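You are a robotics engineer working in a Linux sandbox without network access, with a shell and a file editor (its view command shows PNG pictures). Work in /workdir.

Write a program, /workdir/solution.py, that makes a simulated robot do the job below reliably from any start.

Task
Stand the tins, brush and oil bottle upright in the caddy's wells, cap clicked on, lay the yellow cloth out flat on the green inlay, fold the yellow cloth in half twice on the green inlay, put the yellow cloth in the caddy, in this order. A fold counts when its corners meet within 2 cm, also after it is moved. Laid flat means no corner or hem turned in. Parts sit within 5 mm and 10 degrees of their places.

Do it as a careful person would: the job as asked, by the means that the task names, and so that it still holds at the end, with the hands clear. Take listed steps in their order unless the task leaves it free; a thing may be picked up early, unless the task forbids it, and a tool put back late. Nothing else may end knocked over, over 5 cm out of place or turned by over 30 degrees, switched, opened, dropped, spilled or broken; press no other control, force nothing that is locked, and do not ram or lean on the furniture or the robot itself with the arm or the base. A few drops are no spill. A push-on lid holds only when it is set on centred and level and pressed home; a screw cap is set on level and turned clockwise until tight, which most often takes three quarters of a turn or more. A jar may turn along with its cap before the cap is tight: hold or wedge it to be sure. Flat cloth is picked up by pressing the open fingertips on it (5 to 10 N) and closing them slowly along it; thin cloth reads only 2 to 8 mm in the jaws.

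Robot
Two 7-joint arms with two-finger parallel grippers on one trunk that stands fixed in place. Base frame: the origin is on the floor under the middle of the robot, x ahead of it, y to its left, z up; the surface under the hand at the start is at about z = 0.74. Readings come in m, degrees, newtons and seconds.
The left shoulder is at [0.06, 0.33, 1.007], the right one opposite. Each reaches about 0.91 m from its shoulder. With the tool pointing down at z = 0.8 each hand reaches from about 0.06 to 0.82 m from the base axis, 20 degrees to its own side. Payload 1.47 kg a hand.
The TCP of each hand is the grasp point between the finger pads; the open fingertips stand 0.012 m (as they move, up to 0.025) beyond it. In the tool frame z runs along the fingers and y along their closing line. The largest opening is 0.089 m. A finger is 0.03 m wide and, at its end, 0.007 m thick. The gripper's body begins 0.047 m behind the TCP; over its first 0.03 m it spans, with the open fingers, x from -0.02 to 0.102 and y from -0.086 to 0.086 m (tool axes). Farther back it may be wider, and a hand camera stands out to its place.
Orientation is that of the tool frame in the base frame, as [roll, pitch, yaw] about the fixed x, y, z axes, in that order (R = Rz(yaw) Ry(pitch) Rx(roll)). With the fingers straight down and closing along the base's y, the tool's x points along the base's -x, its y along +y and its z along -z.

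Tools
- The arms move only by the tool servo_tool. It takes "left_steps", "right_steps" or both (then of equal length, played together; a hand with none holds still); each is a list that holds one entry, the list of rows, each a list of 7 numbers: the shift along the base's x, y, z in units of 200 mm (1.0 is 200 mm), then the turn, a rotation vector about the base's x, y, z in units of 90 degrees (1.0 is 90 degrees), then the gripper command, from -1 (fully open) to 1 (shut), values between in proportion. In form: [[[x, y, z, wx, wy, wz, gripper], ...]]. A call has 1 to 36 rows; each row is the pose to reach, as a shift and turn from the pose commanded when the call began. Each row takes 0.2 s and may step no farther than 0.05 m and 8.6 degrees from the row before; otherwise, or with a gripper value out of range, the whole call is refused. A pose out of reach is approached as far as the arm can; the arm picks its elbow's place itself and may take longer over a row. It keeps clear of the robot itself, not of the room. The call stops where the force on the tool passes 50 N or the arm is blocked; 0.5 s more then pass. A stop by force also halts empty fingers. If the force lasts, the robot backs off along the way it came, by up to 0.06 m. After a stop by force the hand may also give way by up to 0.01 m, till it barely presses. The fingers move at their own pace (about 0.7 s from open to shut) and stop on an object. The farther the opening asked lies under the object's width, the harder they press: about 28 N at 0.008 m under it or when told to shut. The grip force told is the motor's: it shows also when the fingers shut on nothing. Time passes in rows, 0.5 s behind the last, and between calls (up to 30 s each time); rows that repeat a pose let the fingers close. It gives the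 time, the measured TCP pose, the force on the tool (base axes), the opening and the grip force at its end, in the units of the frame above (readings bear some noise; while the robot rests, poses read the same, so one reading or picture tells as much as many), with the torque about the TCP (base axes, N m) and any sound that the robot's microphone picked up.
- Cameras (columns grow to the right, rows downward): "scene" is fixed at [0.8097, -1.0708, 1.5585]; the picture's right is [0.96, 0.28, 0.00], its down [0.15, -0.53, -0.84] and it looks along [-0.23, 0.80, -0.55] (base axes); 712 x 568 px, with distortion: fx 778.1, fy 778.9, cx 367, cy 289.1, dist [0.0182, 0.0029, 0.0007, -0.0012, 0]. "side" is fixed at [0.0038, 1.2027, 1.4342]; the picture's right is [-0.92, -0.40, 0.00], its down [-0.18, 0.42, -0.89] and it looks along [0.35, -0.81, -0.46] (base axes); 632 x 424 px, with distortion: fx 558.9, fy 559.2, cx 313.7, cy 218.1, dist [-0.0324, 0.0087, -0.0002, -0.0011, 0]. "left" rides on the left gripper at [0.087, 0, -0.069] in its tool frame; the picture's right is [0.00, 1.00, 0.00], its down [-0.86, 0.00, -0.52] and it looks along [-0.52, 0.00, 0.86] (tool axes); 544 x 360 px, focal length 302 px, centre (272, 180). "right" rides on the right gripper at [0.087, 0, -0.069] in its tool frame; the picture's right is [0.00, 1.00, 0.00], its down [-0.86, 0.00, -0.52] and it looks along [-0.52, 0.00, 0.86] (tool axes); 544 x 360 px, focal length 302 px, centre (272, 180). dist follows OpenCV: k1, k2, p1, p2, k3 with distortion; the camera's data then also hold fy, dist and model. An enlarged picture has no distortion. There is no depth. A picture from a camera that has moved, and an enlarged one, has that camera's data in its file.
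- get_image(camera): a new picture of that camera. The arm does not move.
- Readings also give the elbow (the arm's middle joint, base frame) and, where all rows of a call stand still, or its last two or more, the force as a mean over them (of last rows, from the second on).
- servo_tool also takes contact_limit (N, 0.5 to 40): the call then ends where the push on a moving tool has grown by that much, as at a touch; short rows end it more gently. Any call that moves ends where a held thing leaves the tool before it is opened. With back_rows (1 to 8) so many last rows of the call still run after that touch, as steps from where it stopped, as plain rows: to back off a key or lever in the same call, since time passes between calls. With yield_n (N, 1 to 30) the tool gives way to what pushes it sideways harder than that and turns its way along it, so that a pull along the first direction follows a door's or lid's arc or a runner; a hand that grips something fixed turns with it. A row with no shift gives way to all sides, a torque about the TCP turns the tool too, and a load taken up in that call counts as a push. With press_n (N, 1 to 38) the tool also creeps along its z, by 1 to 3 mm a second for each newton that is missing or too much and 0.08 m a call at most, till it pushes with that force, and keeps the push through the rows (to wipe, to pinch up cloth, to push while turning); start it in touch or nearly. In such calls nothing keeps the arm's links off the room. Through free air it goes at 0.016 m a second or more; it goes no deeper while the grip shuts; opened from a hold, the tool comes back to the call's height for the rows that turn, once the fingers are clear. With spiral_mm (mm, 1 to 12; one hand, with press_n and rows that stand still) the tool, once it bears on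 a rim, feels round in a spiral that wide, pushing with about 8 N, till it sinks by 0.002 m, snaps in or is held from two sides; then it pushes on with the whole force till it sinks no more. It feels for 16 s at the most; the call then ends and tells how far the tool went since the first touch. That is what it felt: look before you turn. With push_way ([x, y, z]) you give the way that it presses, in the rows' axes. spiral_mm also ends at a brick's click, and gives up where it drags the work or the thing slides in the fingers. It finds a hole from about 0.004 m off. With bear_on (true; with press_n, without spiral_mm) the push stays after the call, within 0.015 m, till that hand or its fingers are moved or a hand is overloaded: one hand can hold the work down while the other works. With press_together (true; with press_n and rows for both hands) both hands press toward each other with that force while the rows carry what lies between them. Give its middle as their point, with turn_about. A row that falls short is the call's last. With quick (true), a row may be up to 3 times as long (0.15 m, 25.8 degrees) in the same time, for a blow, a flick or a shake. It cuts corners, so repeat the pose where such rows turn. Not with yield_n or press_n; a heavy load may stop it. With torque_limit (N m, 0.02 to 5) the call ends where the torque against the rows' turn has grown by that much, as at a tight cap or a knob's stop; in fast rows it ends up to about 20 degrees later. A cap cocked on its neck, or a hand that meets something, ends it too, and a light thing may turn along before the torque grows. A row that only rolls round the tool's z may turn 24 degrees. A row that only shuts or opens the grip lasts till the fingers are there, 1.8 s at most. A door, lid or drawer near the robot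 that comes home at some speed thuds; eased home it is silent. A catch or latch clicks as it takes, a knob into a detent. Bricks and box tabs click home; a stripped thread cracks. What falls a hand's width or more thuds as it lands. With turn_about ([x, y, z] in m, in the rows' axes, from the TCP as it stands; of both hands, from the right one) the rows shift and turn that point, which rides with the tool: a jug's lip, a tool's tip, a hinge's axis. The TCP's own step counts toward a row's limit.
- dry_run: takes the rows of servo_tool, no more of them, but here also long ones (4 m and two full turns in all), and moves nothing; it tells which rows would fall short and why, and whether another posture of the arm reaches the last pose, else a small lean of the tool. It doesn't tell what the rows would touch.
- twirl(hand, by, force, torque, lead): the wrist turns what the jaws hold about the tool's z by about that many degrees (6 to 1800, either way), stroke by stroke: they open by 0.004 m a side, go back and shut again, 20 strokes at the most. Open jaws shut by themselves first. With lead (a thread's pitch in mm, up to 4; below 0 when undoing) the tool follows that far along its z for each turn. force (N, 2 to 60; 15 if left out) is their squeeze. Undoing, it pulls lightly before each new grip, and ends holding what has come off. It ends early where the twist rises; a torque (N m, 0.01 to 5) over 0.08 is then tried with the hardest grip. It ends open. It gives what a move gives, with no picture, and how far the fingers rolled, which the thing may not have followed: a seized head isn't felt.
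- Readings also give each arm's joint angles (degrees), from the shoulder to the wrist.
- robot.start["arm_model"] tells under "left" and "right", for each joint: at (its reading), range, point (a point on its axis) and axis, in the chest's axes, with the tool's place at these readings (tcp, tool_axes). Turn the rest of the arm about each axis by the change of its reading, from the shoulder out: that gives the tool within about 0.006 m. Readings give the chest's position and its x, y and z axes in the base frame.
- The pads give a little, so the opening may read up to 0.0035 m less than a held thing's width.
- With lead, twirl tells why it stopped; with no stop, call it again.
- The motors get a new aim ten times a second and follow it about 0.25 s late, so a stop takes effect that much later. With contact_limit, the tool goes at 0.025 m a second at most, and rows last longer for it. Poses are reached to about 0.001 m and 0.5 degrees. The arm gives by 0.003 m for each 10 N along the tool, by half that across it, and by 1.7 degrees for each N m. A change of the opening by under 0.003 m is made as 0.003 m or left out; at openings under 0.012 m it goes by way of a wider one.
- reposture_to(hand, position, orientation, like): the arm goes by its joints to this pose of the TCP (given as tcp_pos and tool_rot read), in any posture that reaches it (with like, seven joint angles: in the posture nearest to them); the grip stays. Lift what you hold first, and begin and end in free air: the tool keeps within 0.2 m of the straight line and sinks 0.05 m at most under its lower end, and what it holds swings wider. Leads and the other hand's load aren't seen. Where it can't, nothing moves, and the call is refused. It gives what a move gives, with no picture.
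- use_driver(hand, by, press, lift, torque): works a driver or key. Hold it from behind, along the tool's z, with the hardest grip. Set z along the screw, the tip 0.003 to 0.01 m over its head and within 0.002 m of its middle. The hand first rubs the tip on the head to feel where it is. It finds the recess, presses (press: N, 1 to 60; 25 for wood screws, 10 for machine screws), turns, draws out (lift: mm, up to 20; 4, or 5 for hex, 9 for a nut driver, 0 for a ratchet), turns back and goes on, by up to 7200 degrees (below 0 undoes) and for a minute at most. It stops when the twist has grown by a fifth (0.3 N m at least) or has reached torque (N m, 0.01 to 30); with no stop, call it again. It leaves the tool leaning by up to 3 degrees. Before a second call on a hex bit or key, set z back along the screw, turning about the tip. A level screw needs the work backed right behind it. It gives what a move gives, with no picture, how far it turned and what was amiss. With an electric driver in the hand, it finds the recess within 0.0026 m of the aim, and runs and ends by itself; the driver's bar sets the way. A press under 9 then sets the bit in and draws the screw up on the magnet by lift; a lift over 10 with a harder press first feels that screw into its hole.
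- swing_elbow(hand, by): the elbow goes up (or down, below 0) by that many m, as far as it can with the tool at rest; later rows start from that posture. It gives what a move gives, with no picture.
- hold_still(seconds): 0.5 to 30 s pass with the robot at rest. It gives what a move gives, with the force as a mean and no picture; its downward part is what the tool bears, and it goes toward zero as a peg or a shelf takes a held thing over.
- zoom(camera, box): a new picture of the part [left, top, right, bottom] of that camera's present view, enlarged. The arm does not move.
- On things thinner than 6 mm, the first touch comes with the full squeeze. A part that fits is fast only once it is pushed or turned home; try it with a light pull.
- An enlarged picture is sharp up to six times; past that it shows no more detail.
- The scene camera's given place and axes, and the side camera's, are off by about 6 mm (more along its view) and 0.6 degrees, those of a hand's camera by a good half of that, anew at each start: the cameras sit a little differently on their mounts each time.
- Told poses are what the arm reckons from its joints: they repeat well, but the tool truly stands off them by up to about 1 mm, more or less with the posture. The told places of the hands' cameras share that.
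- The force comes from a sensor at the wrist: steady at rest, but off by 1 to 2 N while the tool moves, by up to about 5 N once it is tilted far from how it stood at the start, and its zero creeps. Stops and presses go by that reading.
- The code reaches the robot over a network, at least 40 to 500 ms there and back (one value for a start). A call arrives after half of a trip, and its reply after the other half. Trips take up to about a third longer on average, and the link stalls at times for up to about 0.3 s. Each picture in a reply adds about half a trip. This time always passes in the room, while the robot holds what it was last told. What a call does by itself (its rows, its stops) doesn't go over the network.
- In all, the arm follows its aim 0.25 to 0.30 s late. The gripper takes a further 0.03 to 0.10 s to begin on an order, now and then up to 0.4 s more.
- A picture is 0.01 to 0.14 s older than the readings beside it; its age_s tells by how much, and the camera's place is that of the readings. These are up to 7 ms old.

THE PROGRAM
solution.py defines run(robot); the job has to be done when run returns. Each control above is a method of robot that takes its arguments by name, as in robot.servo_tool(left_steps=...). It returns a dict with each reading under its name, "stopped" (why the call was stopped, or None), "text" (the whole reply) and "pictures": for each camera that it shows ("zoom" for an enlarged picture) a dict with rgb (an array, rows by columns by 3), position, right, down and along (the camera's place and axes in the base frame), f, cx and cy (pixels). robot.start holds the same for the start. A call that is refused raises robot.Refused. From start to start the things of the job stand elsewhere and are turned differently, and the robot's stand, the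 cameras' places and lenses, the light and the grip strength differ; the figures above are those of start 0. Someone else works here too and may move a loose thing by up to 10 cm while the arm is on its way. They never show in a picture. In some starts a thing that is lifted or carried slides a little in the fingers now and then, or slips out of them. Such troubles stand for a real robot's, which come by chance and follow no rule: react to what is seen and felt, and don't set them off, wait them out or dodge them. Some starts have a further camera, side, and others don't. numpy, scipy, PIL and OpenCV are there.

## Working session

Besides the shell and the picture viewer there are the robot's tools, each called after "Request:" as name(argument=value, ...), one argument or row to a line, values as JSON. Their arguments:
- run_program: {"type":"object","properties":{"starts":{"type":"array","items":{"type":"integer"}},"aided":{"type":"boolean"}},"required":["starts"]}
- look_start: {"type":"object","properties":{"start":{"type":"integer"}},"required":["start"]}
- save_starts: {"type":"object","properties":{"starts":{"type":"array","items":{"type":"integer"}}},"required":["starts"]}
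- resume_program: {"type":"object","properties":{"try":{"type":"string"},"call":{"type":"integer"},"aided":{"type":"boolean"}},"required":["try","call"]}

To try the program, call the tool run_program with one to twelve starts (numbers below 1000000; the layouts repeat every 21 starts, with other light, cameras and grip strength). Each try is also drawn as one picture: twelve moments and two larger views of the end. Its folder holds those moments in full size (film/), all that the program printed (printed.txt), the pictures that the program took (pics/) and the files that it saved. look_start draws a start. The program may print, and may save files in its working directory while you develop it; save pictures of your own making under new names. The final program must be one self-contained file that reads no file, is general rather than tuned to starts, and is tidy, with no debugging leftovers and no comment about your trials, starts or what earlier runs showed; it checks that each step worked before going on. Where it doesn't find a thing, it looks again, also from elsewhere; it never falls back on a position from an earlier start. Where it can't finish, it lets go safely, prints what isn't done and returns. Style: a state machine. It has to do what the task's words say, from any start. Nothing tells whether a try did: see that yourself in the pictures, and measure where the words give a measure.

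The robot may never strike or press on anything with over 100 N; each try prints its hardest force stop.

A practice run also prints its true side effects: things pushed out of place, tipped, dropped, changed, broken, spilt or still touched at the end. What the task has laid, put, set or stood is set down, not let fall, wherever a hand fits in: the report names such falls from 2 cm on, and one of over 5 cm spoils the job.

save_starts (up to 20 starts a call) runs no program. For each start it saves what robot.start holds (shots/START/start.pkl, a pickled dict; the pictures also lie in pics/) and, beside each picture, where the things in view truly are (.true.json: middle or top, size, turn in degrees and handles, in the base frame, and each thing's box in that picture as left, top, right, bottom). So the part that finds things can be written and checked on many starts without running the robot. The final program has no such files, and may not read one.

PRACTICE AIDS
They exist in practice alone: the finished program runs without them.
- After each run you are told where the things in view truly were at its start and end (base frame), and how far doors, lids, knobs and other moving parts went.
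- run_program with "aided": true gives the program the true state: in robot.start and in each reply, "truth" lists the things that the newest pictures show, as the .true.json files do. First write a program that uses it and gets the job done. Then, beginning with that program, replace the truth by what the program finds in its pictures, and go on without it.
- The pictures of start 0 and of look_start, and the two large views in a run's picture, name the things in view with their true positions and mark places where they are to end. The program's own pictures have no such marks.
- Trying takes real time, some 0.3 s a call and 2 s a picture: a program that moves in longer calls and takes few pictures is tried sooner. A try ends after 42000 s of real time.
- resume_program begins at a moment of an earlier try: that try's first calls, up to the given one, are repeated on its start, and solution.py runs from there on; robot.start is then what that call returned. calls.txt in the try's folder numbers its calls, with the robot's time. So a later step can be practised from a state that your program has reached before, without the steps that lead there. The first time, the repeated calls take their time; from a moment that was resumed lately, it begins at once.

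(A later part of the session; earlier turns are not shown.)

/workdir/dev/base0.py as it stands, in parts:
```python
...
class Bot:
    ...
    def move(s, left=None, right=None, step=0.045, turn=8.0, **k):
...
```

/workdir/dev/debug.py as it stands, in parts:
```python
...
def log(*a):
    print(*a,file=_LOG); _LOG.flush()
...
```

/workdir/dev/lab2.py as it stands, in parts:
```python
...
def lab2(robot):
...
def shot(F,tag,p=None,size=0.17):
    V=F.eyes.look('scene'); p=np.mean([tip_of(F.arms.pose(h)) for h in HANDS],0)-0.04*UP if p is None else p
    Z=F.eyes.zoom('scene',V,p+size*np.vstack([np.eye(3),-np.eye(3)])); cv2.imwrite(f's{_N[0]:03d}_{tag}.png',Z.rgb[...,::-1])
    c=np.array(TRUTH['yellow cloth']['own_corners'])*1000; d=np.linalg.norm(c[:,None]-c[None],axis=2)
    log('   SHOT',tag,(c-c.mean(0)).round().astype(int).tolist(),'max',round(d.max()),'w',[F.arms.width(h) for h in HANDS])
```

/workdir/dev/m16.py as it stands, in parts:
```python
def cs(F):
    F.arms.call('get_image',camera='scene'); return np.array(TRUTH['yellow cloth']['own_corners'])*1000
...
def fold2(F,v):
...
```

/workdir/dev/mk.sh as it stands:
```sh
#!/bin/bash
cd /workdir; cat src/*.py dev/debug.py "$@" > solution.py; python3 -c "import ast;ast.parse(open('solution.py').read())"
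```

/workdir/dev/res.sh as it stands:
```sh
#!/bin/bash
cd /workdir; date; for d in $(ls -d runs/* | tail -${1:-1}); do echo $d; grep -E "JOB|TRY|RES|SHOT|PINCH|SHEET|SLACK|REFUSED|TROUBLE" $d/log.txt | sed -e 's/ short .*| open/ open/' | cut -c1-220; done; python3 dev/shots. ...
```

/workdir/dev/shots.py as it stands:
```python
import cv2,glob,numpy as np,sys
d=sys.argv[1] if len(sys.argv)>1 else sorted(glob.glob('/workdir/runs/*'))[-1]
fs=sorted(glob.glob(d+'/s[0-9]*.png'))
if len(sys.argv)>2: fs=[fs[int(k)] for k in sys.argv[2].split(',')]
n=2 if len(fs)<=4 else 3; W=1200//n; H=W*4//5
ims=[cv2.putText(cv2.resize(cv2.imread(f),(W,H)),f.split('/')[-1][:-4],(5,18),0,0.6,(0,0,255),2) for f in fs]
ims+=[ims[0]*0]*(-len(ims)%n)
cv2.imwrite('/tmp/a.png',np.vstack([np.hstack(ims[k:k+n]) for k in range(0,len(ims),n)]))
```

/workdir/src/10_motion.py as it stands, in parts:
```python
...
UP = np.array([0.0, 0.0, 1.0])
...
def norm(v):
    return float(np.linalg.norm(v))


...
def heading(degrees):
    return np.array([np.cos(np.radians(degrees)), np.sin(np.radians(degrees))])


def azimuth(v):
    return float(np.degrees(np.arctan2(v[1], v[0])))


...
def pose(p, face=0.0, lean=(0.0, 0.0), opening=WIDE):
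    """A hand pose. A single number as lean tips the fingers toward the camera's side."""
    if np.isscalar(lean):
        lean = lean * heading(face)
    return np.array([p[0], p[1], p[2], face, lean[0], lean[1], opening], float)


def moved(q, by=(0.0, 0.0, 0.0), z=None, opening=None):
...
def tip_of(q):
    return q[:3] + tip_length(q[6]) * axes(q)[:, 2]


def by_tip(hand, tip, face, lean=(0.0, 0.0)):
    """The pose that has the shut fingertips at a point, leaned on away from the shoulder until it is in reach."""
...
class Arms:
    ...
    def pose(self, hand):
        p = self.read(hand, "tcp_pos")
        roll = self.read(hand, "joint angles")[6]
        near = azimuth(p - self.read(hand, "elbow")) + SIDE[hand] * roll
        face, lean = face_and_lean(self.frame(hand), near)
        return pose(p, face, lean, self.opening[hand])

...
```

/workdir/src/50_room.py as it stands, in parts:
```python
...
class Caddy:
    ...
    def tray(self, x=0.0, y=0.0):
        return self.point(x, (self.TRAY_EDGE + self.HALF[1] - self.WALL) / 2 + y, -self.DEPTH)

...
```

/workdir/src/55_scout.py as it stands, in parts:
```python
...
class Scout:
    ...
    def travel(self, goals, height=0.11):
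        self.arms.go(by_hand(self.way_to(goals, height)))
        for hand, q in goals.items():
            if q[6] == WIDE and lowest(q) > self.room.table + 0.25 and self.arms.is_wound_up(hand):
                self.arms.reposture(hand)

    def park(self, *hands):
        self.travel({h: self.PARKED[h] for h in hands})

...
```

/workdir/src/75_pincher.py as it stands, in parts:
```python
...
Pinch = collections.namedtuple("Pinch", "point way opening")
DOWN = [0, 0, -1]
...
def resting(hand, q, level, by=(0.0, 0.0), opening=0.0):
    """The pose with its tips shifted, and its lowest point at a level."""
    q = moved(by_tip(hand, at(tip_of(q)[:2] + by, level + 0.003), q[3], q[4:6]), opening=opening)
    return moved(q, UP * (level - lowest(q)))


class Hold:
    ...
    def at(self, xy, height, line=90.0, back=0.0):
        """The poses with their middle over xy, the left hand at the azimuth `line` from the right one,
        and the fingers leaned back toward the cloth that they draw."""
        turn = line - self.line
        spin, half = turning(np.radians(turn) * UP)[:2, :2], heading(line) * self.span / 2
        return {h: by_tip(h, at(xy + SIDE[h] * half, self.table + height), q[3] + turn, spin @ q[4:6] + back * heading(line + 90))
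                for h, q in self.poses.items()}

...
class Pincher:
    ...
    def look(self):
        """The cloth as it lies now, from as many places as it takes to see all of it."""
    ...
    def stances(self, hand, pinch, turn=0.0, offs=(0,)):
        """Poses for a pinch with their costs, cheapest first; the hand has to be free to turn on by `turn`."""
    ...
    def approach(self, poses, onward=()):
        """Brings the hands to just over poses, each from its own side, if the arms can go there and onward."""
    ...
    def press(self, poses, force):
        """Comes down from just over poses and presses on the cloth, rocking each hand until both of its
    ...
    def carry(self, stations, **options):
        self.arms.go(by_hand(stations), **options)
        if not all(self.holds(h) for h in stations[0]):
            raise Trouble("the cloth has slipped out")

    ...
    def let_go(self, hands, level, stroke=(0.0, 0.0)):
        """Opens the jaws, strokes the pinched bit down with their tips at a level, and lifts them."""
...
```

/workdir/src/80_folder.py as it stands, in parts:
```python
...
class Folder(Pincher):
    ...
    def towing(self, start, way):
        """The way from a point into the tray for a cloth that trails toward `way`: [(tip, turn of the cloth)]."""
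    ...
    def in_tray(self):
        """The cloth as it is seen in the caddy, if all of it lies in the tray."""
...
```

View /tmp/b.png

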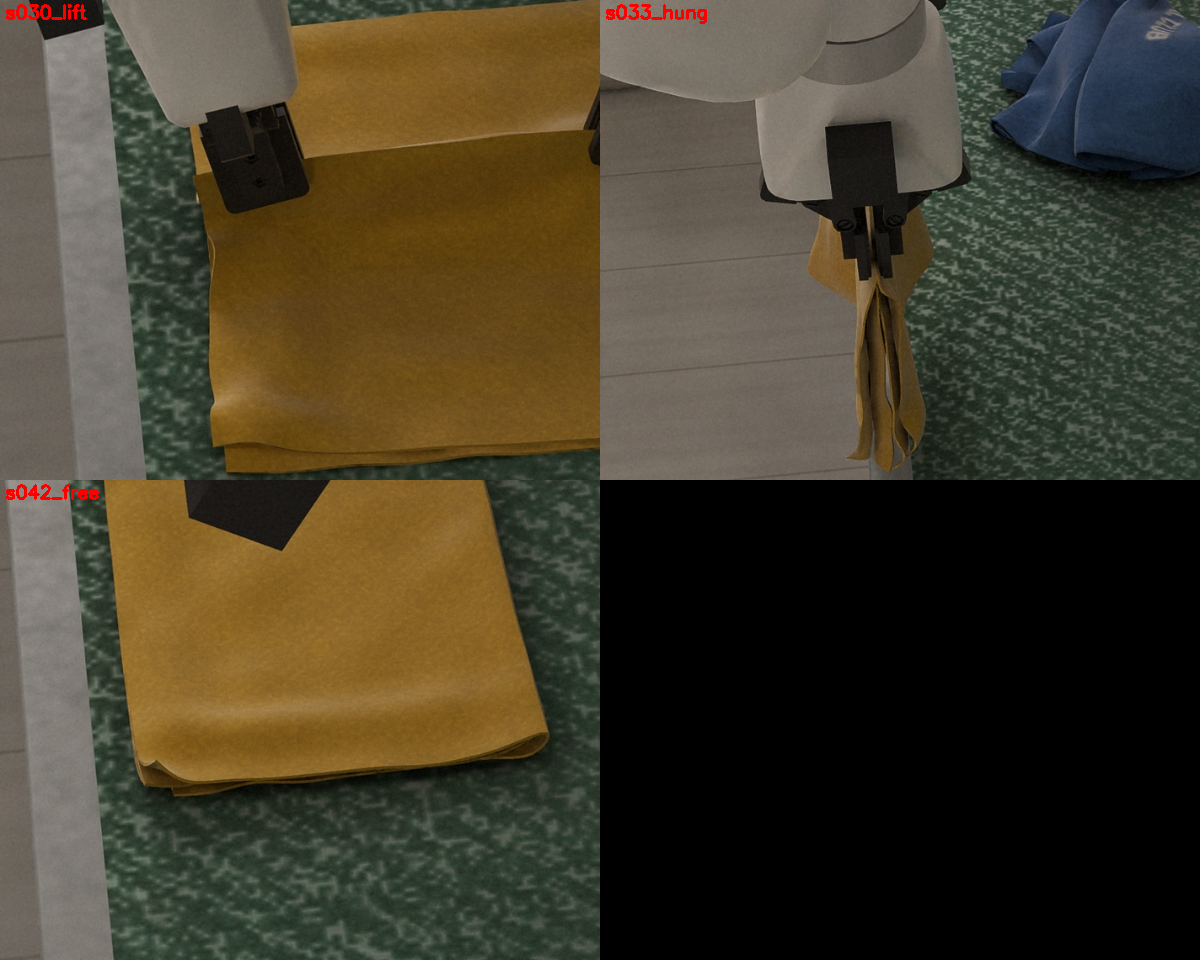

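View /tmp/a.png

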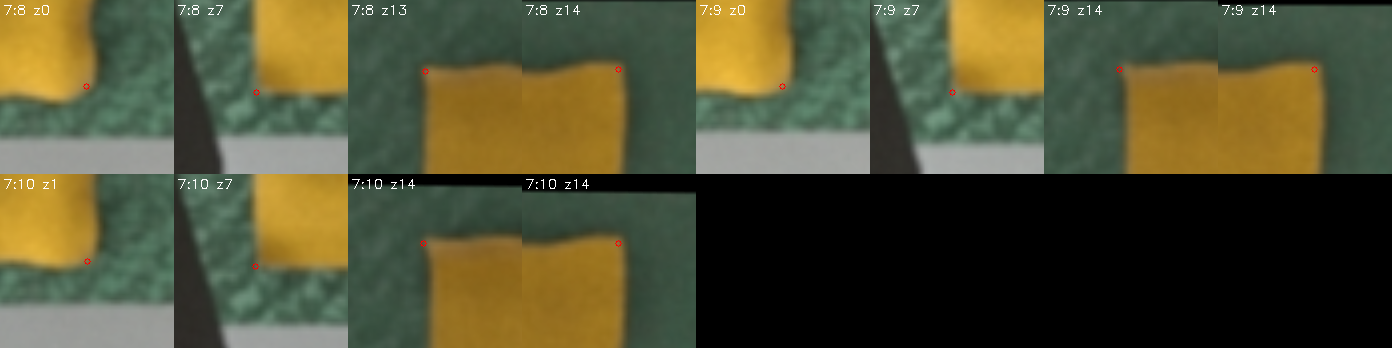

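```bash
cd /workdir; cat >> dev/m16.py <<'E'
def stow2(F,v):
    sheet=F.look(); F.scout.park('left'); A=F.arms
    spine,way=sheet.spine; w=v.get('sw',0.045); depth=v.get('depth',0.035)
    pinch=Pinch(spine+(depth-w/2)*way,azimuth(way),w)
    path=F.towing(spine+depth*way,way)
    for _,q in F.stances("right",pinch,path[-1][1])[:6]:
        stations=[{"right":by_tip("right",tip,q[3]+turn,(1-k/len(path))*q[4:6])} for k,(tip,turn) in enumerate(path)]
        if F.approach({"right":q},stations[2::3]+stations[-1:]): break
    F.pinch({"right":q},v.get('sf',5),{"right":way},0.012)
    def sh(tag): shot(F,tag,(cs(F).mean(0)/1000+tip_of(A.pose('right')))/2,0.13)
    sh('spine')
    for a,b in ((0,8),(8,16),(16,24),(24,99)): F.carry(stations[a:b],step=0.02); sh(f'tow{a}')
    F.let_go(["right"],F.room.caddy.tray()[2]+0.01); log('RES tray',F.in_tray() is not None); sh('end')
def run(robot):
    v,J,A,F=lab2(robot)
    if '2' in v['do']: fold2(F,v)
    if 's' in v['do']: stow2(F,v)
E
cat > dev/jobs.txt <<'E'
dict(run='061_start7',call=435,do='s',sf=5)
E
: > dev/variant.txt; dev/mk.sh dev/lab2.py dev/m16.py; tail -5 runs/068_start7/calls.txt; head -2 runs/068_start7/calls.txt
```

```text
473 872.4 s servo_tool
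474 877.7 s servo_tool
475 877.9 s get_image
476 878.1 s get_image
477 878.3 s zoom
1 4.7 s servo_tool
2 7.4 s servo_tool
```

Request:
resume_program(
  try="068_start7",
  call=474,
  aided=true,
)

```text
start 7: the program ran to its end; ended at 931 s after 45 calls; force stops 0; side effects: none; picture: runs/069_start7/film.png
truly, at the start (base frame, m): polish tin middle [0.439, -0.23, 0.762], turned -92.0 degrees; wax tin middle [0.479, -0.295, 0.762], turned -85.0 degrees; oil bottle middle [0.433, -0.451, 0.782], turned 28.0 degrees; dusting brush middle [0.497, -0.063, 0.748], turned -4.0 degrees; black bottle cap middle [0.446, -0.369, 0.749], turned 129.0 degrees; yellow cloth middle [0.687, -0.032, 0.758], its own corners [[0.623, 0.007, 0.741], [0.565, -0.059, 0.748], [0.799, -0.102, 0.741], [0.744, 0.098, 0.741]], 28% lying open; green inlay top [0.688, 0.177, 0.74], turned -90.0 degrees; caddy top [0.648, -0.288, 0.745], turned -90.0 degrees; blue t-shirt middle [0.595, 0.332, 0.762], its own corners (two of the hem, then the upper outer ends) [[0.544, 0.309, 0.743], [0.599, 0.338, 0.742], [0.627, 0.27, 0.741], [0.551, 0.447, 0.741]], the middle of its top edge [0.64, 0.367, 0.742], 22% lying open; caddy middle [0.648, -0.32, 0.753], turned -90.0 degrees
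truly, at the end (base frame, m): polish tin middle [0.559, -0.42, 0.767], turned -92.0 degrees; wax tin middle [0.628, -0.419, 0.767], turned -86.0 degrees; oil bottle middle [0.691, -0.419, 0.787], turned 28.0 degrees; dusting brush middle [0.746, -0.418, 0.789], turned -75.0 degrees; black bottle cap middle [0.691, -0.419, 0.822], turned -119.0 degrees; yellow cloth middle [0.647, -0.301, 0.749], its own corners [[0.548, -0.237, 0.753], [0.544, -0.238, 0.754], [0.546, -0.245, 0.766], [0.546, -0.241, 0.747]], 26% lying open; green inlay top [0.688, 0.177, 0.74], turned -90.0 degrees; caddy top [0.648, -0.288, 0.745], turned -90.0 degrees; caddy middle [0.648, -0.321, 0.753], turned -90.0 degrees; blue t-shirt middle [0.595, 0.332, 0.762], its own corners (two of the hem, then the upper outer ends) [[0.544, 0.309, 0.743], [0.599, 0.338, 0.742], [0.627, 0.27, 0.741], [0.551, 0.447, 0.741]], the middle of its top edge [0.64, 0.367, 0.742], 22% lying open
```

```bash
/workdir/dev/res.sh 1
```

```text
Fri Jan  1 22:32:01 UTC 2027
runs/069_start7
JOB {'run': '061_start7', 'call': 435, 'do': 's', 'sf': 5}
   SHEET k0 area 0.261 L [153, 148] W [214, 208] open 0.26 c [[15, 142, 6], [16, 138, 7], [20, 138, 19], [26, 139, 0]] pairs [13, 13, 4, 20, 14, 12]
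   PINCH 5 [0.004] [[89.475, 0.0, 0.0, 0.045]]
   SHOT spine [[-5, 3, -2], [-4, -1, 0], [1, -1, 10], [7, 0, -8]] max 19 w [0.0888, 0.004]
   SHOT tow0 [[-4, 4, -2], [-4, 0, -1], [0, -1, 10], [6, -2, -8]] max 19 w [0.0888, 0.004]
   SHOT tow8 [[0, 5, -2], [-2, 2, -1], [0, -1, 10], [3, -6, -8]] max 19 w [0.0888, 0.004]
   SHOT tow16 [[2, 3, -4], [-2, 2, -2], [2, 3, 12], [-1, -7, -6]] max 21 w [0.0888, 0.004]
   SHOT tow24 [[2, 3, -2], [-2, 2, -1], [1, -5, 11], [0, -1, -8]] max 19 w [0.0888, 0.004]
   SHEET k1 area 0.255 L [203, 211] W [150, 150] open 0.26 c [[139, -58, 12], [135, -59, 13], [137, -66, 25], [137, -62, 6]] pairs [7, 14, 4, 19, 15, 8]
RES tray True
   SHOT end [[2, 3, -2], [-2, 2, -1], [0, -5, 11], [0, -1, -8]] max 19 w [0.0888, 0.0888]
```

View /tmp/a.png

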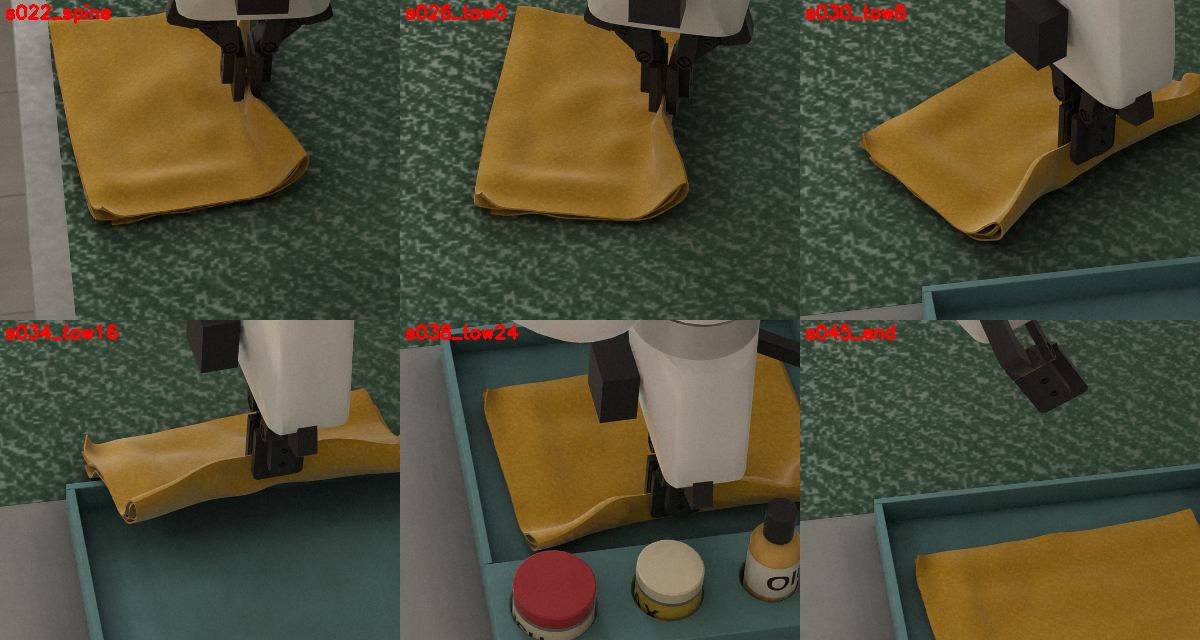

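```bash
cd /workdir; cat > dev/m17.py <<'E'
def iron(F,v,f=8,secs=2,dx=0.006,dy=0.006,stroke=None,face=45,lean=0):
    A=F.arms; c=cs(F)/1000; p=c[np.argmax(c[:,2]),:2]+(dx,dy); table=F.room.table
    q=resting('right',by_tip('right',at(p,table),face,lean*heading(face)),table)
    F.scout.travel({'right':moved(q,0.04*UP)},height=0.03 if norm(A.pose('right')[:2]-q[:2])<0.08 else 0.11)
    log('TRY',f,secs,dx,dy,stroke,lean)
    reading=F.press({'right':moved(q,0.004*UP)},f)
    A.move({'right':[A.pose('right')]*int(secs*5)},press_n=reading,push_way=DOWN); shot(F,'press',at(p,0.75),0.05)
    if stroke: A.move({'right':[moved(A.pose('right'),at(stroke,0))]*2},step=0.003,press_n=reading,push_way=DOWN)
    A.move({'right':[moved(A.pose('right'),0.04*UP)]*3}); shot(F,'after',at(p,0.75),0.05)
def run(robot):
    v,J,A,F=lab2(robot)
    for t in v['tests']: iron(F,v,**t)
E
cat > dev/jobs.txt <<'E'
dict(run='061_start7',call=435,tests=[dict(f=6),dict(f=6,secs=7,dx=0.012,dy=0.012),dict(f=20,secs=4)])
E
: > dev/variant.txt; dev/mk.sh dev/lab2.py dev/m16.py dev/m17.py
```

```text
(no output)
```

Request:
resume_program(
  try="068_start7",
  call=474,
  aided=true,
)

```text
start 7: the program ran to its end; ended at 917 s after 33 calls; force stops 0; side effects: none; picture: runs/070_start7/film.png
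truly, at the start (base frame, m): polish tin middle [0.439, -0.23, 0.762], turned -92.0 degrees; wax tin middle [0.479, -0.295, 0.762], turned -85.0 degrees; oil bottle middle [0.433, -0.451, 0.782], turned 28.0 degrees; dusting brush middle [0.497, -0.063, 0.748], turned -4.0 degrees; black bottle cap middle [0.446, -0.369, 0.749], turned 129.0 degrees; yellow cloth middle [0.687, -0.032, 0.758], its own corners [[0.623, 0.007, 0.741], [0.565, -0.059, 0.748], [0.799, -0.102, 0.741], [0.744, 0.098, 0.741]], 28% lying open; green inlay top [0.688, 0.177, 0.74], turned -90.0 degrees; caddy top [0.648, -0.288, 0.745], turned -90.0 degrees; blue t-shirt middle [0.595, 0.332, 0.762], its own corners (two of the hem, then the upper outer ends) [[0.544, 0.309, 0.743], [0.599, 0.338, 0.742], [0.627, 0.27, 0.741], [0.551, 0.447, 0.741]], the middle of its top edge [0.64, 0.367, 0.742], 22% lying open; caddy middle [0.648, -0.32, 0.753], turned -90.0 degrees
truly, at the end (base frame, m): polish tin middle [0.559, -0.42, 0.767], turned -92.0 degrees; wax tin middle [0.628, -0.419, 0.767], turned -86.0 degrees; oil bottle middle [0.691, -0.419, 0.787], turned 28.0 degrees; dusting brush middle [0.746, -0.418, 0.789], turned -75.0 degrees; black bottle cap middle [0.691, -0.419, 0.822], turned -119.0 degrees; yellow cloth middle [0.496, 0.059, 0.744], its own corners [[0.425, -0.036, 0.746], [0.426, -0.04, 0.747], [0.429, -0.042, 0.757], [0.436, -0.04, 0.741]], 26% lying open; green inlay top [0.688, 0.177, 0.74], turned -90.0 degrees; caddy top [0.648, -0.288, 0.745], turned -90.0 degrees; caddy middle [0.648, -0.321, 0.753], turned -90.0 degrees; blue t-shirt middle [0.595, 0.332, 0.762], its own corners (two of the hem, then the upper outer ends) [[0.544, 0.309, 0.743], [0.599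, 0.338, 0.742], [0.627, 0.27, 0.741], [0.551, 0.447, 0.741]], the middle of its top edge [0.64, 0.367, 0.742], 22% lying open
```

```bash
/workdir/dev/res.sh 1
```

```text
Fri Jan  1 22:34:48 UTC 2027
runs/070_start7
JOB {'run': '061_start7', 'call': 435, 'tests': [{'f': 6}, {'f': 6, 'secs': 7, 'dx': 0.012, 'dy': 0.012}, {'f': 20, 'secs': 4}]}
TRY 6 2 0.006 0.006 None 0
   SHOT press [[-4, 4, 0], [-4, 0, 0], [0, -4, 2], [7, 0, -2]] max 11 w [0.0888, 0.0]
   SHOT after [[-4, 3, -2], [-3, -1, -1], [1, -2, 9], [7, 0, -7]] max 17 w [0.0888, 0.0]
TRY 6 7 0.012 0.012 None 0
   SHOT press [[-4, 4, 0], [-3, 0, 0], [-1, -4, 2], [7, 1, -2]] max 11 w [0.0888, 0.0]
   SHOT after [[-4, 3, -2], [-3, -1, -1], [1, -2, 9], [7, 0, -7]] max 17 w [0.0888, 0.0]
TRY 20 4 0.006 0.006 None 0
   SHOT press [[-4, 4, 0], [-3, 0, 1], [-1, -4, 1], [7, 0, -1]] max 12 w [0.0888, 0.0]
   SHOT after [[-4, 4, -2], [-3, 0, -1], [0, -2, 9], [7, 0, -7]] max 18 w [0.0888, 0.0]
```

View /tmp/a.png

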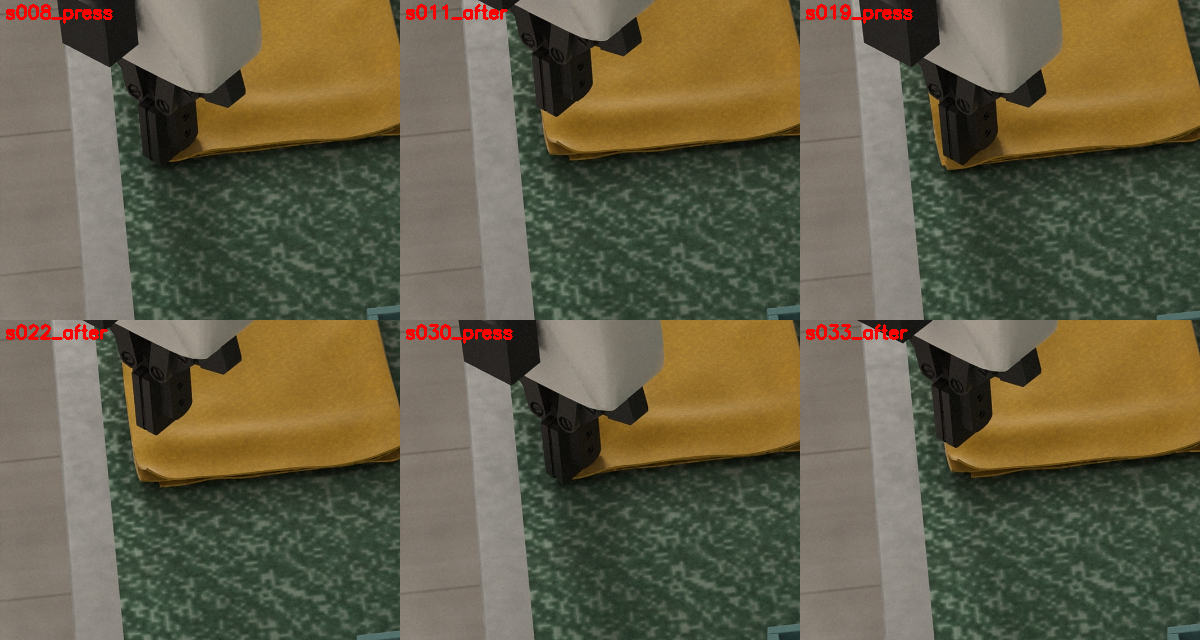

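```bash
cd /workdir; cat dev/flow.py; python3 dev/flow.py '061*' | cut -c1-900
```

```text
import sys,re,glob,numpy as np
for d in sorted(glob.glob('/workdir/runs/'+sys.argv[1]),key=lambda d:int(d.split('start')[-1])):
    out=[];state=''
    for l in open(d+'/log.txt'):
        t=l.split()
        if not t: continue
        if t[0]=='=====':
            state=t[1]
            m={'settle_cloth':'s','square_cloth':'q','fold_cloth':'F','stow_cloth':'STOW'}.get(state)
            if m: out.append(m)
        if t[0]=='choose': out.append('c')
        if t[0]=='PINCH' and state=='spread_cloth' and t[1] in('3','4','9'): out.append('p' if t[1]!='9' else 'f')
        if t[0]=='TAUT': out.append(f'({float(t[1])*100:.0f})')
        if t[0]=='TROUBLE': out.append('!')
        if t[0]=='UNWIND': out.append('U')
        if t[0]=='SHEET':
            s=f' {t[1][1:]}:{float(t[3])*100:.0f}'
            m=re.search(r'pairs (.*)',l)
            if m:
                p=eval(m.group(1))
                if max(p)<120: s+=f'<<{max(p)}>>'
                elif max(p[:2])<60: s+=f'<{p[0]},{p[1]}>'
            out.append(s)
    print(d.split('start')[-1],''.join(out)[:900])
4 U 0:25pp 1:19c(43) 2:44c(23) 3:55c(39) 4:88c(27) 5:97s 6:96c(28) 7:96c(27)U 8:97s 9:98q 10:98c(27) 11:97s 12:97q 13:98F 14:50<7,6>F 15:26<<24>>STOW 16:26<<16>>
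6 U 0:19c(39) 1:59c(24) 2:75c(22) 3:89c(24) 4:89c(23) 5:90p 6:45c(25) 7:100s 8:100q 9:101F 10:52<11,11>F 11:27<<48>>p 12:41c(29)U 13:87c(38) 14:96c(27)U 15:93c(25) 16:96s 17:97c(26) 18:97s 19:97c(38) 20:78c(24) 21:96s 22:98c(37) 23:78c(23) 24:87c(24) 25:98s 26:99p 27:44c(31) 28:53c(22) 29:72c(21) 30:80c(35) 31:77c(36) 32:79p 33:44c(30) 34:60c(24)U 35:98s 36:99c(27) 37:97s 38:98c(25)
7 UU 0:27c(41) 1:51c(24) 2:81c(40) 3:88c(27)U 4:88c(24) 5:99s 6:100c(26) 7:100s 8:100q 9:101q 10:101F 11:51<5,13>F 12:27<<22>>STOWU 13:26<<24>>
8 !!U!!!!!!!!
13 U 0:18c(21) 1:33c(29) 2:55c(33) 3:70c(38) 4:73c(25) 5:98s 6:98c(27)U 7:100s 8:100F 9:52<23,5>F 10:26<<18>>STOW 11:26<<27>>
14 U 0:21c(41) 1:50c(23) 2:72!U 3:72c(40)U 4:90c(26) 5:100s 6:100c(27) 7:100s 8:100c(25) 9:100s 10:100c(26)U 11:99s 12:99c(25) 13:99s 14:100c(27) 15:98s 16:99p 17:34c(36) 18:62c(29)U 19:52c(48) 20:48c(46)! 21:24c(31) 22:63c(48) 23:38c(24) 24:49c(48) 25:28c(26) 26:96c(27)U 27:99s 28:100q 29:100p 30:44c(19) 31:79c(26) 32:99s 33:99c(26) 34:100s 35:100q 36:101q 37:101q 38:101F 39:51<10,8>FU 40:27<<32>>p 41:56c(31) 42:81c(25) 43:91c(26)
16 !U!!!!!!!!!!!
18 UU 0:23c(36)! 1:31c(44) 2:62c(26) 3:90c(25) 4:91c(24) 5:89pp 6:36c(22) 7:54s 8:55c(26) 9:99s 10:100c(26) 11:90c(25) 12:100s 13:100c(26) 14:95c(26) 15:100s 16:100c(26) 17:94c(24) 18:99s 19:100c(27) 20:93c(24) 21:90Upp 22:38c(23) 23:80c(24) 24:86c(24) 25:89c(24) 26:84c(24) 27:89c(27) 28:90c(24) 29:89p 30:40c(16) 31:91c(26)U 32:88c(27)U 33:100s 34:100F 35:51<7,11>F 36:26<<17>>STOW 37:25<<20>> 38:27<<20>>p
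20 !!!!U 0:26c(34)U 1:78c(25)U 2:96s 3:96c(27) 4:94c(27) 5:103s 6:103q 7:104F 8:53<12,6>F 9:29<<26>>pp 10:36c(26) 11:98s 12:100c(27) 13:103s 14:103c(27) 15:103s 16:103c(26) 17:101s 18:102c(26) 19:103s 20:103c(27) 21:102s 22:103c(26) 23:103s 24:103q 25:104F 26:53<15,13>FUU 27:28<<31>>ppp 28:43c(23) 29:51c(26) 30:64c(26) 31:68c(26) 32:77c(23)U 33:93c(24) 34:93c(24) 35:91p 36:29c(28) 37:84c(27) 38:101s 39:101c(27)U 40:97s 41:96c(28) 42:103s 43:103c(27) 44:93c(26) 45:101s 46:101c(26)
21 UU 0:19c 1:22ppp 2:33c(43) 3:57ppp 4:36c(31) 5:86c(27) 6:102s 7:102c(27) 8:95c(28) 9:102s 10:102q 11:103q 12:103F 13:53<5,9>F 14:30c(18) 15:33c(18) 16:33c(18) 17:41c(37) 18:39c(43) 19:52c(28) 20:60c(48) 21:34c(41) 22:64c(24) 23:82c(20)U 24:82p 25:30c(38) 26:45c(25) 27:74c(26) 28:97s 29:97c(38) 30:76c 31:80c(22) 32:86c(27) 33:102s 34:102c(24)
22 U 0:22c(18) 1:43c(20)U 2:63c(20) 3:59c(46) 4:39c(22) 5:50c(27) 6:99s 7:99qU 8:100q 9:100q 10:100F 11:51<7,10>FUU 12:27<<20>>STOW 13:26<<22>>
26  0:23ppp 1:27c(37) 2:61c! 3:35c(35) 4:37c(29) 5:71c(27) 6:75c(34) 7:73c(30) 8:75pp! 9:43s 10:46c(30) 11:86c(28)U 12:103s 13:103F 14:53<4,4>F 15:30<<91>>c(19)U 16:35c(48) 17:46c(26) 18:90c(28) 19:103s 20:103q 21:103q 22:103q 23:103F 24:53<3,16>F 25:27<<33>>p 26:46c(28) 27:64c(28) 28:72c(22) 29:90c(26)U 30:88c(27) 31:103s 32:103c(26) 33:103s 34:103q 35:103q 36:103q! 37:103F 38:53<10,8>F 39:30<<103>>p 40:44c(25) 41:80c(37)U 42:85c(26)
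```

```bash
cd /workdir; cat dev/sheets.py; for s in 4 6 14 18; do echo "== $s"; grep -E "SHEET" runs/061_start$s/log.txt | awk '$4>0.95' | sed -e 's/ over .*| open/ open/' -e 's/, /,/g' -e 's/   SHEET //' | cut -c1-200 | head -14; done; python3 dev/sheets.py 061_start4:6,7,10,13 061_start14:6,8,12,15 061_start18:9,14,15,18
```

```text
"montage of the looks of a run: sheets.py RUN k k k"
exec(open('/workdir/dev/ld.py').read())
def plan_of(run,k,cell=0.002):
    f=glob.glob(f'/workdir/runs/{run}/k{k:02d}_*.pkl')[0]; (views,o),t=pickle.load(open(f,'rb'))
    Vs=[]
    for d in views: v=View.__new__(View); v.__dict__.update(d); Vs.append(v)
    plan=Plan((o[0]-0.06,o[1]-0.1),(o[0]+0.54,o[1]+0.46),cell)
    return Vs,plan,o,t
if __name__=='__main__':
    out=[]
    for a in sys.argv[1:]:
        run,ks=a.split(':')
        for k in ks.split(','):
            Vs,plan,o,t=plan_of(run,int(k)); S=Sheet.find(Vs,plan,0.742); im=np.ascontiguousarray(S.picture[...,::-1])
            for c in (t['own_corners'] if t else []): cv2.circle(im,tuple(plan.index(c)[::-1].astype(int)),3,(0,0,255),1)
            im=np.ascontiguousarray(im[::-1,::-1]); cv2.putText(im,f"{run.split('start')[1]}:{k}",(3,14),0,0.5,(255,255,255),1); out.append(im)
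    while len(out)%5: out.append(0*out[0])
    cv2.imwrite('/tmp/a.png',np.vstack([np.hstack(out[i:i+5]) for i in range(0,len(out),5)]))
== 4
k5 area 0.967 L [407,411] W [295,283] short [4,2,5,5,11,11,10,4,5,3] open 0.98 c [[463,68,8],[439,336,15],[38,310,8],[71,19,17]] pairs [395,402,269,293,489,486]
k6 area 0.961 L [406,410] W [294,282] short [6,2,6,6,12,12,10,4,4,3] open 0.98 c [[467,64,4],[443,335,15],[42,310,8],[76,19,17]] pairs [394,402,272,293,491,484]
k7 area 0.959 L [402,406] W [291,287] short [10,6,7,7,9,9,3,3,3,0] open 0.98 c [[27,62,10],[38,351,0],[451,339,0],[438,55,0]] pairs [411,413,289,284,507,498]
k8 area 0.966 L [406,405] W [292,289] short [6,7,6,6,7,7,2,-1,5,6] open 0.98 c [[437,56,14],[443,347,13],[43,364,5],[35,72,5]] pairs [402,400,291,292,500,492]
k9 area 0.975 L [408,409] W [292,290] short [3,3,6,6,7,7,1,-1,5,10] open 0.99 c [[442,57,14],[444,351,14],[47,366,5],[40,74,5]] pairs [402,397,294,292,502,490]
k10 area 0.978 L [406,411] W [292,291] short [5,2,5,5,6,6,1,-1,4,12] open 0.99 c [[442,58,14],[449,352,15],[51,368,5],[40,75,5]] pairs [402,398,294,293,499,494]
k11 area 0.968 L [407,406] W [294,287] short [5,6,5,5,8,8,2,3,3,-2] open 0.99 c [[3,86,5],[35,379,0],[446,340,0],[416,53,0]] pairs [414,413,295,289,511,501]
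k12 area 0.972 L [408,406] W [295,287] short [4,5,4,4,8,8,2,3,2,-1] open 0.99 c [[7,85,5],[37,379,0],[449,340,0],[421,53,0]] pairs [415,414,296,288,510,504]
k13 area 0.978 L [409,408] W [295,289] short [3,4,4,4,7,7,1,2,2,-1] open 1.0 c [[8,85,5],[35,379,0],[449,343,0],[423,52,0]] pairs [416,416,295,292,511,507]
== 6
k7 area 1.003 L [413,413] W [297,295] short [-1,-1,0,0,1,1,4,9,2,-1] open 0.99 c [[53,-1,10],[23,285,0],[425,344,0],[462,54,0]] pairs [413,406,288,292,507,496]
k8 area 1.003 L [414,414] W [297,293] short [-2,-2,1,1,3,3,4,9,1,-1] open 1.0 c [[58,-3,10],[24,283,0],[428,347,0],[467,57,0]] pairs [413,409,288,293,509,497]
k9 area 1.010 L [413,415] W [298,296] short [-1,-3,0,0,0,0,2,4,1,-2] open 1.0 c [[61,-5,10],[17,285,0],[427,349,0],[470,57,0]] pairs [414,415,293,295,509,507]
k14 area 0.956 L [293,289] W [416,393] short [5,8,2,2,13,13,9,12,-1,3] open 0.94 c [[350,392,0],[66,421,8],[21,19,3],[310,16,13]] pairs [378,405,286,289,497,473]
k16 area 0.962 L [412,411] W [287,286] short [0,1,11,11,11,11,-1,4,10,10] open 0.95 c [[430,67,12],[433,312,10],[32,326,0],[37,49,15]] pairs [393,401,245,277,475,475]
k17 area 0.968 L [415,414] W [285,286] short [-3,-2,11,11,11,11,0,4,9,10] open 0.95 c [[433,66,11],[436,313,10],[33,326,0],[37,50,15]] pairs [396,403,247,276,477,478]
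k18 area 0.973 L [412,414] W [299,277] short [0,-1,3,3,14,14,10,8,5,5] open 0.96 c [[34,23,0],[27,305,0],[426,328,13],[436,57,0]] pairs [403,400,282,271,497,478]
k19 area 0.974 L [413,415] W [298,278] short [-1,-3,4,4,14,14,8,9,5,3] open 0.96 c [[35,23,0],[29,306,0],[430,329,12],[435,56,0]] pairs [401,402,283,273,500,477]
k21 area 0.962 L [411,412] W [299,276] short [1,0,4,4,16,16,7,18,7,-1] open 0.95 c [[42,22,0],[50,306,5],[449,304,0],[430,41,21]] pairs [389,399,284,265,495,464]
k22 area 0.975 L [415,414] W [298,278] short [-3,-2,4,4,14,14,6,17,9,-1] open 0.96 c [[46,21,0],[51,304,5],[453,302,0],[437,40,16]] pairs [392,402,283,263,495,468]
k25 area 0.984 L [411,408] W [301,291] short [2,4,-1,-1,4,4,9,3,0,22] open 0.97 c [[434,57,13],[448,315,19],[64,392,3],[38,104,0]] pairs [399,392,258,289,499,461]
k26 area 0.986 L [411,409] W [301,290] short [1,3,-1,-1,4,4,9,3,-2,23] open 0.97 c [[439,56,12],[452,314,16],[68,394,3],[40,104,0]] pairs [402,392,258,291,502,463]
k35 area 0.982 L [416,406] W [293,295] short [-3,5,3,3,2,2,12,5,5,17] open 0.97 c [[468,76,6],[487,345,4],[93,408,9],[65,122,0]] pairs [406,399,270,288,501,477]
k36 area 0.987 L [417,410] W [294,294] short [-4,1,3,3,3,3,12,5,3,17] open 0.97 c [[470,76,5],[491,344,4],[93,408,9],[67,122,0]] pairs [406,403,269,287,502,479]
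== 14
k5 area 0.995 L [412,414] W [294,294] short [0,-2,3,3,3,3,1,3,12,4] open 0.99 c [[37,21,0],[22,310,11],[431,326,0],[443,52,6]] pairs [407,409,290,274,498,494]
k6 area 0.998 L [414,415] W [296,292] short [-2,-3,2,2,4,4,1,3,8,-1] open 0.99 c [[40,19,0],[23,310,11],[435,333,0],[447,54,10]] pairs [409,413,292,279,505,495]
k7 area 1.004 L [411,416] W [297,294] short [1,-3,0,0,2,2,11,3,1,-1] open 0.99 c [[424,51,14],[429,345,11],[20,338,10],[25,56,1]] pairs [399,409,294,282,496,497]
k8 area 1.004 L [412,416] W [297,293] short [0,-3,1,1,3,3,11,4,2,-1] open 0.99 c [[430,52,13],[433,345,10],[23,339,10],[28,55,1]] pairs [402,410,293,284,498,498]
k9 area 0.997 L [414,414] W [294,295] short [-2,-2,3,3,2,2,0,0,16,1] open 0.99 c [[74,-16,0],[33,277,5],[445,328,2],[468,53,12]] pairs [400,415,296,276,506,489]
k10 area 0.997 L [412,415] W [295,295] short [0,-3,2,2,2,2,0,0,16,-2] open 0.99 c [[86,-11,0],[39,281,5],[449,347,4],[481,71,11]] pairs [404,415,296,278,510,489]
k11 area 0.987 L [407,407] W [296,295] short [5,5,1,1,2,2,11,0,-2,-1] open 0.97 c [[426,42,14],[434,338,15],[33,346,5],[31,62,7]] pairs [396,401,296,284,497,489]
k12 area 0.989 L [410,407] W [297,294] short [2,5,1,1,3,3,11,0,0,3] open 0.97 c [[437,46,11],[431,330,11],[35,346,5],[35,61,7]] pairs [402,396,284,285,502,479]
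k13 area 0.993 L [413,413] W [292,298] short [-1,-1,3,3,1,1,3,8,19,0] open 0.98 c [[93,-20,5],[54,264,0],[456,324,5],[477,50,16]] pairs [390,406,287,275,500,474]
k14 area 0.997 L [412,414] W [296,295] short [0,-2,2,2,2,2,2,7,16,0] open 0.98 c [[106,-8,9],[62,273,0],[460,351,5],[494,76,13]] pairs [397,406,285,277,504,475]
k15 area 0.983 L [411,398] W [298,295] short [3,13,0,0,1,1,11,0,-1,0] open 0.97 c [[429,51,7],[470,335,12],[88,423,6],[35,144,5]] pairs [405,392,287,284,505,475]
k16 area 0.987 L [412,400] W [298,295] short [1,10,0,0,2,2,12,1,-1,-2] open 0.97 c [[433,50,7],[474,331,12],[93,424,6],[38,145,5]] pairs [406,392,284,284,505,474]
k26 area 0.957 L [412,398] W [293,284] short [2,12,6,6,11,11,5,7,8,3] open 0.94 c [[433,333,9],[416,55,0],[3,68,0],[38,350,6]] pairs [395,413,279,284,505,480]
k27 area 0.993 L [415,411] W [296,293] short [-3,1,2,2,4,4,3,4,8,11] open 0.99 c [[47,369,0],[39,80,2],[435,58,14],[449,337,9]] pairs [403,397,289,279,497,484]
== 18
k9 area 0.994 L [414,412] W [298,290] short [-1,0,1,1,5,5,12,3,0,1] open 0.98 c [[437,48,1],[425,330,6],[20,325,12],[30,35,0]] pairs [407,405,282,290,501,493]
k10 area 0.997 L [414,415] W [297,291] short [-2,-3,2,2,5,5,11,3,-1,2] open 0.98 c [[441,47,0],[428,330,6],[21,323,12],[34,34,0]] pairs [407,407,283,290,503,493]
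k12 area 1.001 L [408,416] W [300,292] short [3,-3,-1,-1,3,3,13,2,-2,0] open 0.98 c [[435,41,14],[430,326,13],[25,324,11],[34,33,0]] pairs [401,405,285,291,498,493]
k13 area 1.001 L [410,416] W [299,292] short [2,-3,0,0,3,3,13,2,-1,-1] open 0.98 c [[441,41,12],[433,327,13],[29,324,11],[37,33,0]] pairs [404,404,286,291,500,493]
k15 area 1.004 L [413,415] W [299,292] short [-2,-3,0,0,3,3,13,3,-1,-1] open 0.98 c [[428,42,6],[426,332,12],[22,345,11],[19,58,0]] pairs [409,404,290,287,507,491]
k16 area 1.004 L [412,415] W [300,292] short [-1,-3,-1,-1,3,3,13,4,-1,-1] open 0.98 c [[433,43,7],[430,331,12],[25,344,11],[23,57,0]] pairs [410,405,288,287,507,491]
k18 area 0.986 L [415,410] W [299,289] short [-3,1,0,0,6,6,13,1,5,6] open 0.97 c [[435,30,6],[435,314,16],[40,336,6],[36,48,0]] pairs [399,396,284,288,500,480]
k19 area 0.995 L [415,411] W [299,291] short [-2,1,0,0,4,4,12,1,1,4] open 0.99 c [[444,27,7],[449,314,15],[45,339,5],[38,50,0]] pairs [407,405,287,289,507,489]
k33 area 0.999 L [417,405] W [299,295] short [-3,6,-1,-1,1,1,10,1,-1,5] open 0.98 c [[425,48,13],[435,330,7],[39,367,10],[22,77,0]] pairs [404,398,282,291,501,484]
k34 area 1.004 L [417,411] W [298,294] short [-4,0,0,0,2,2,9,1,-1,6] open 0.99 c [[427,48,13],[441,332,7],[39,366,10],[23,76,0]] pairs [405,403,284,291,502,490]
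```

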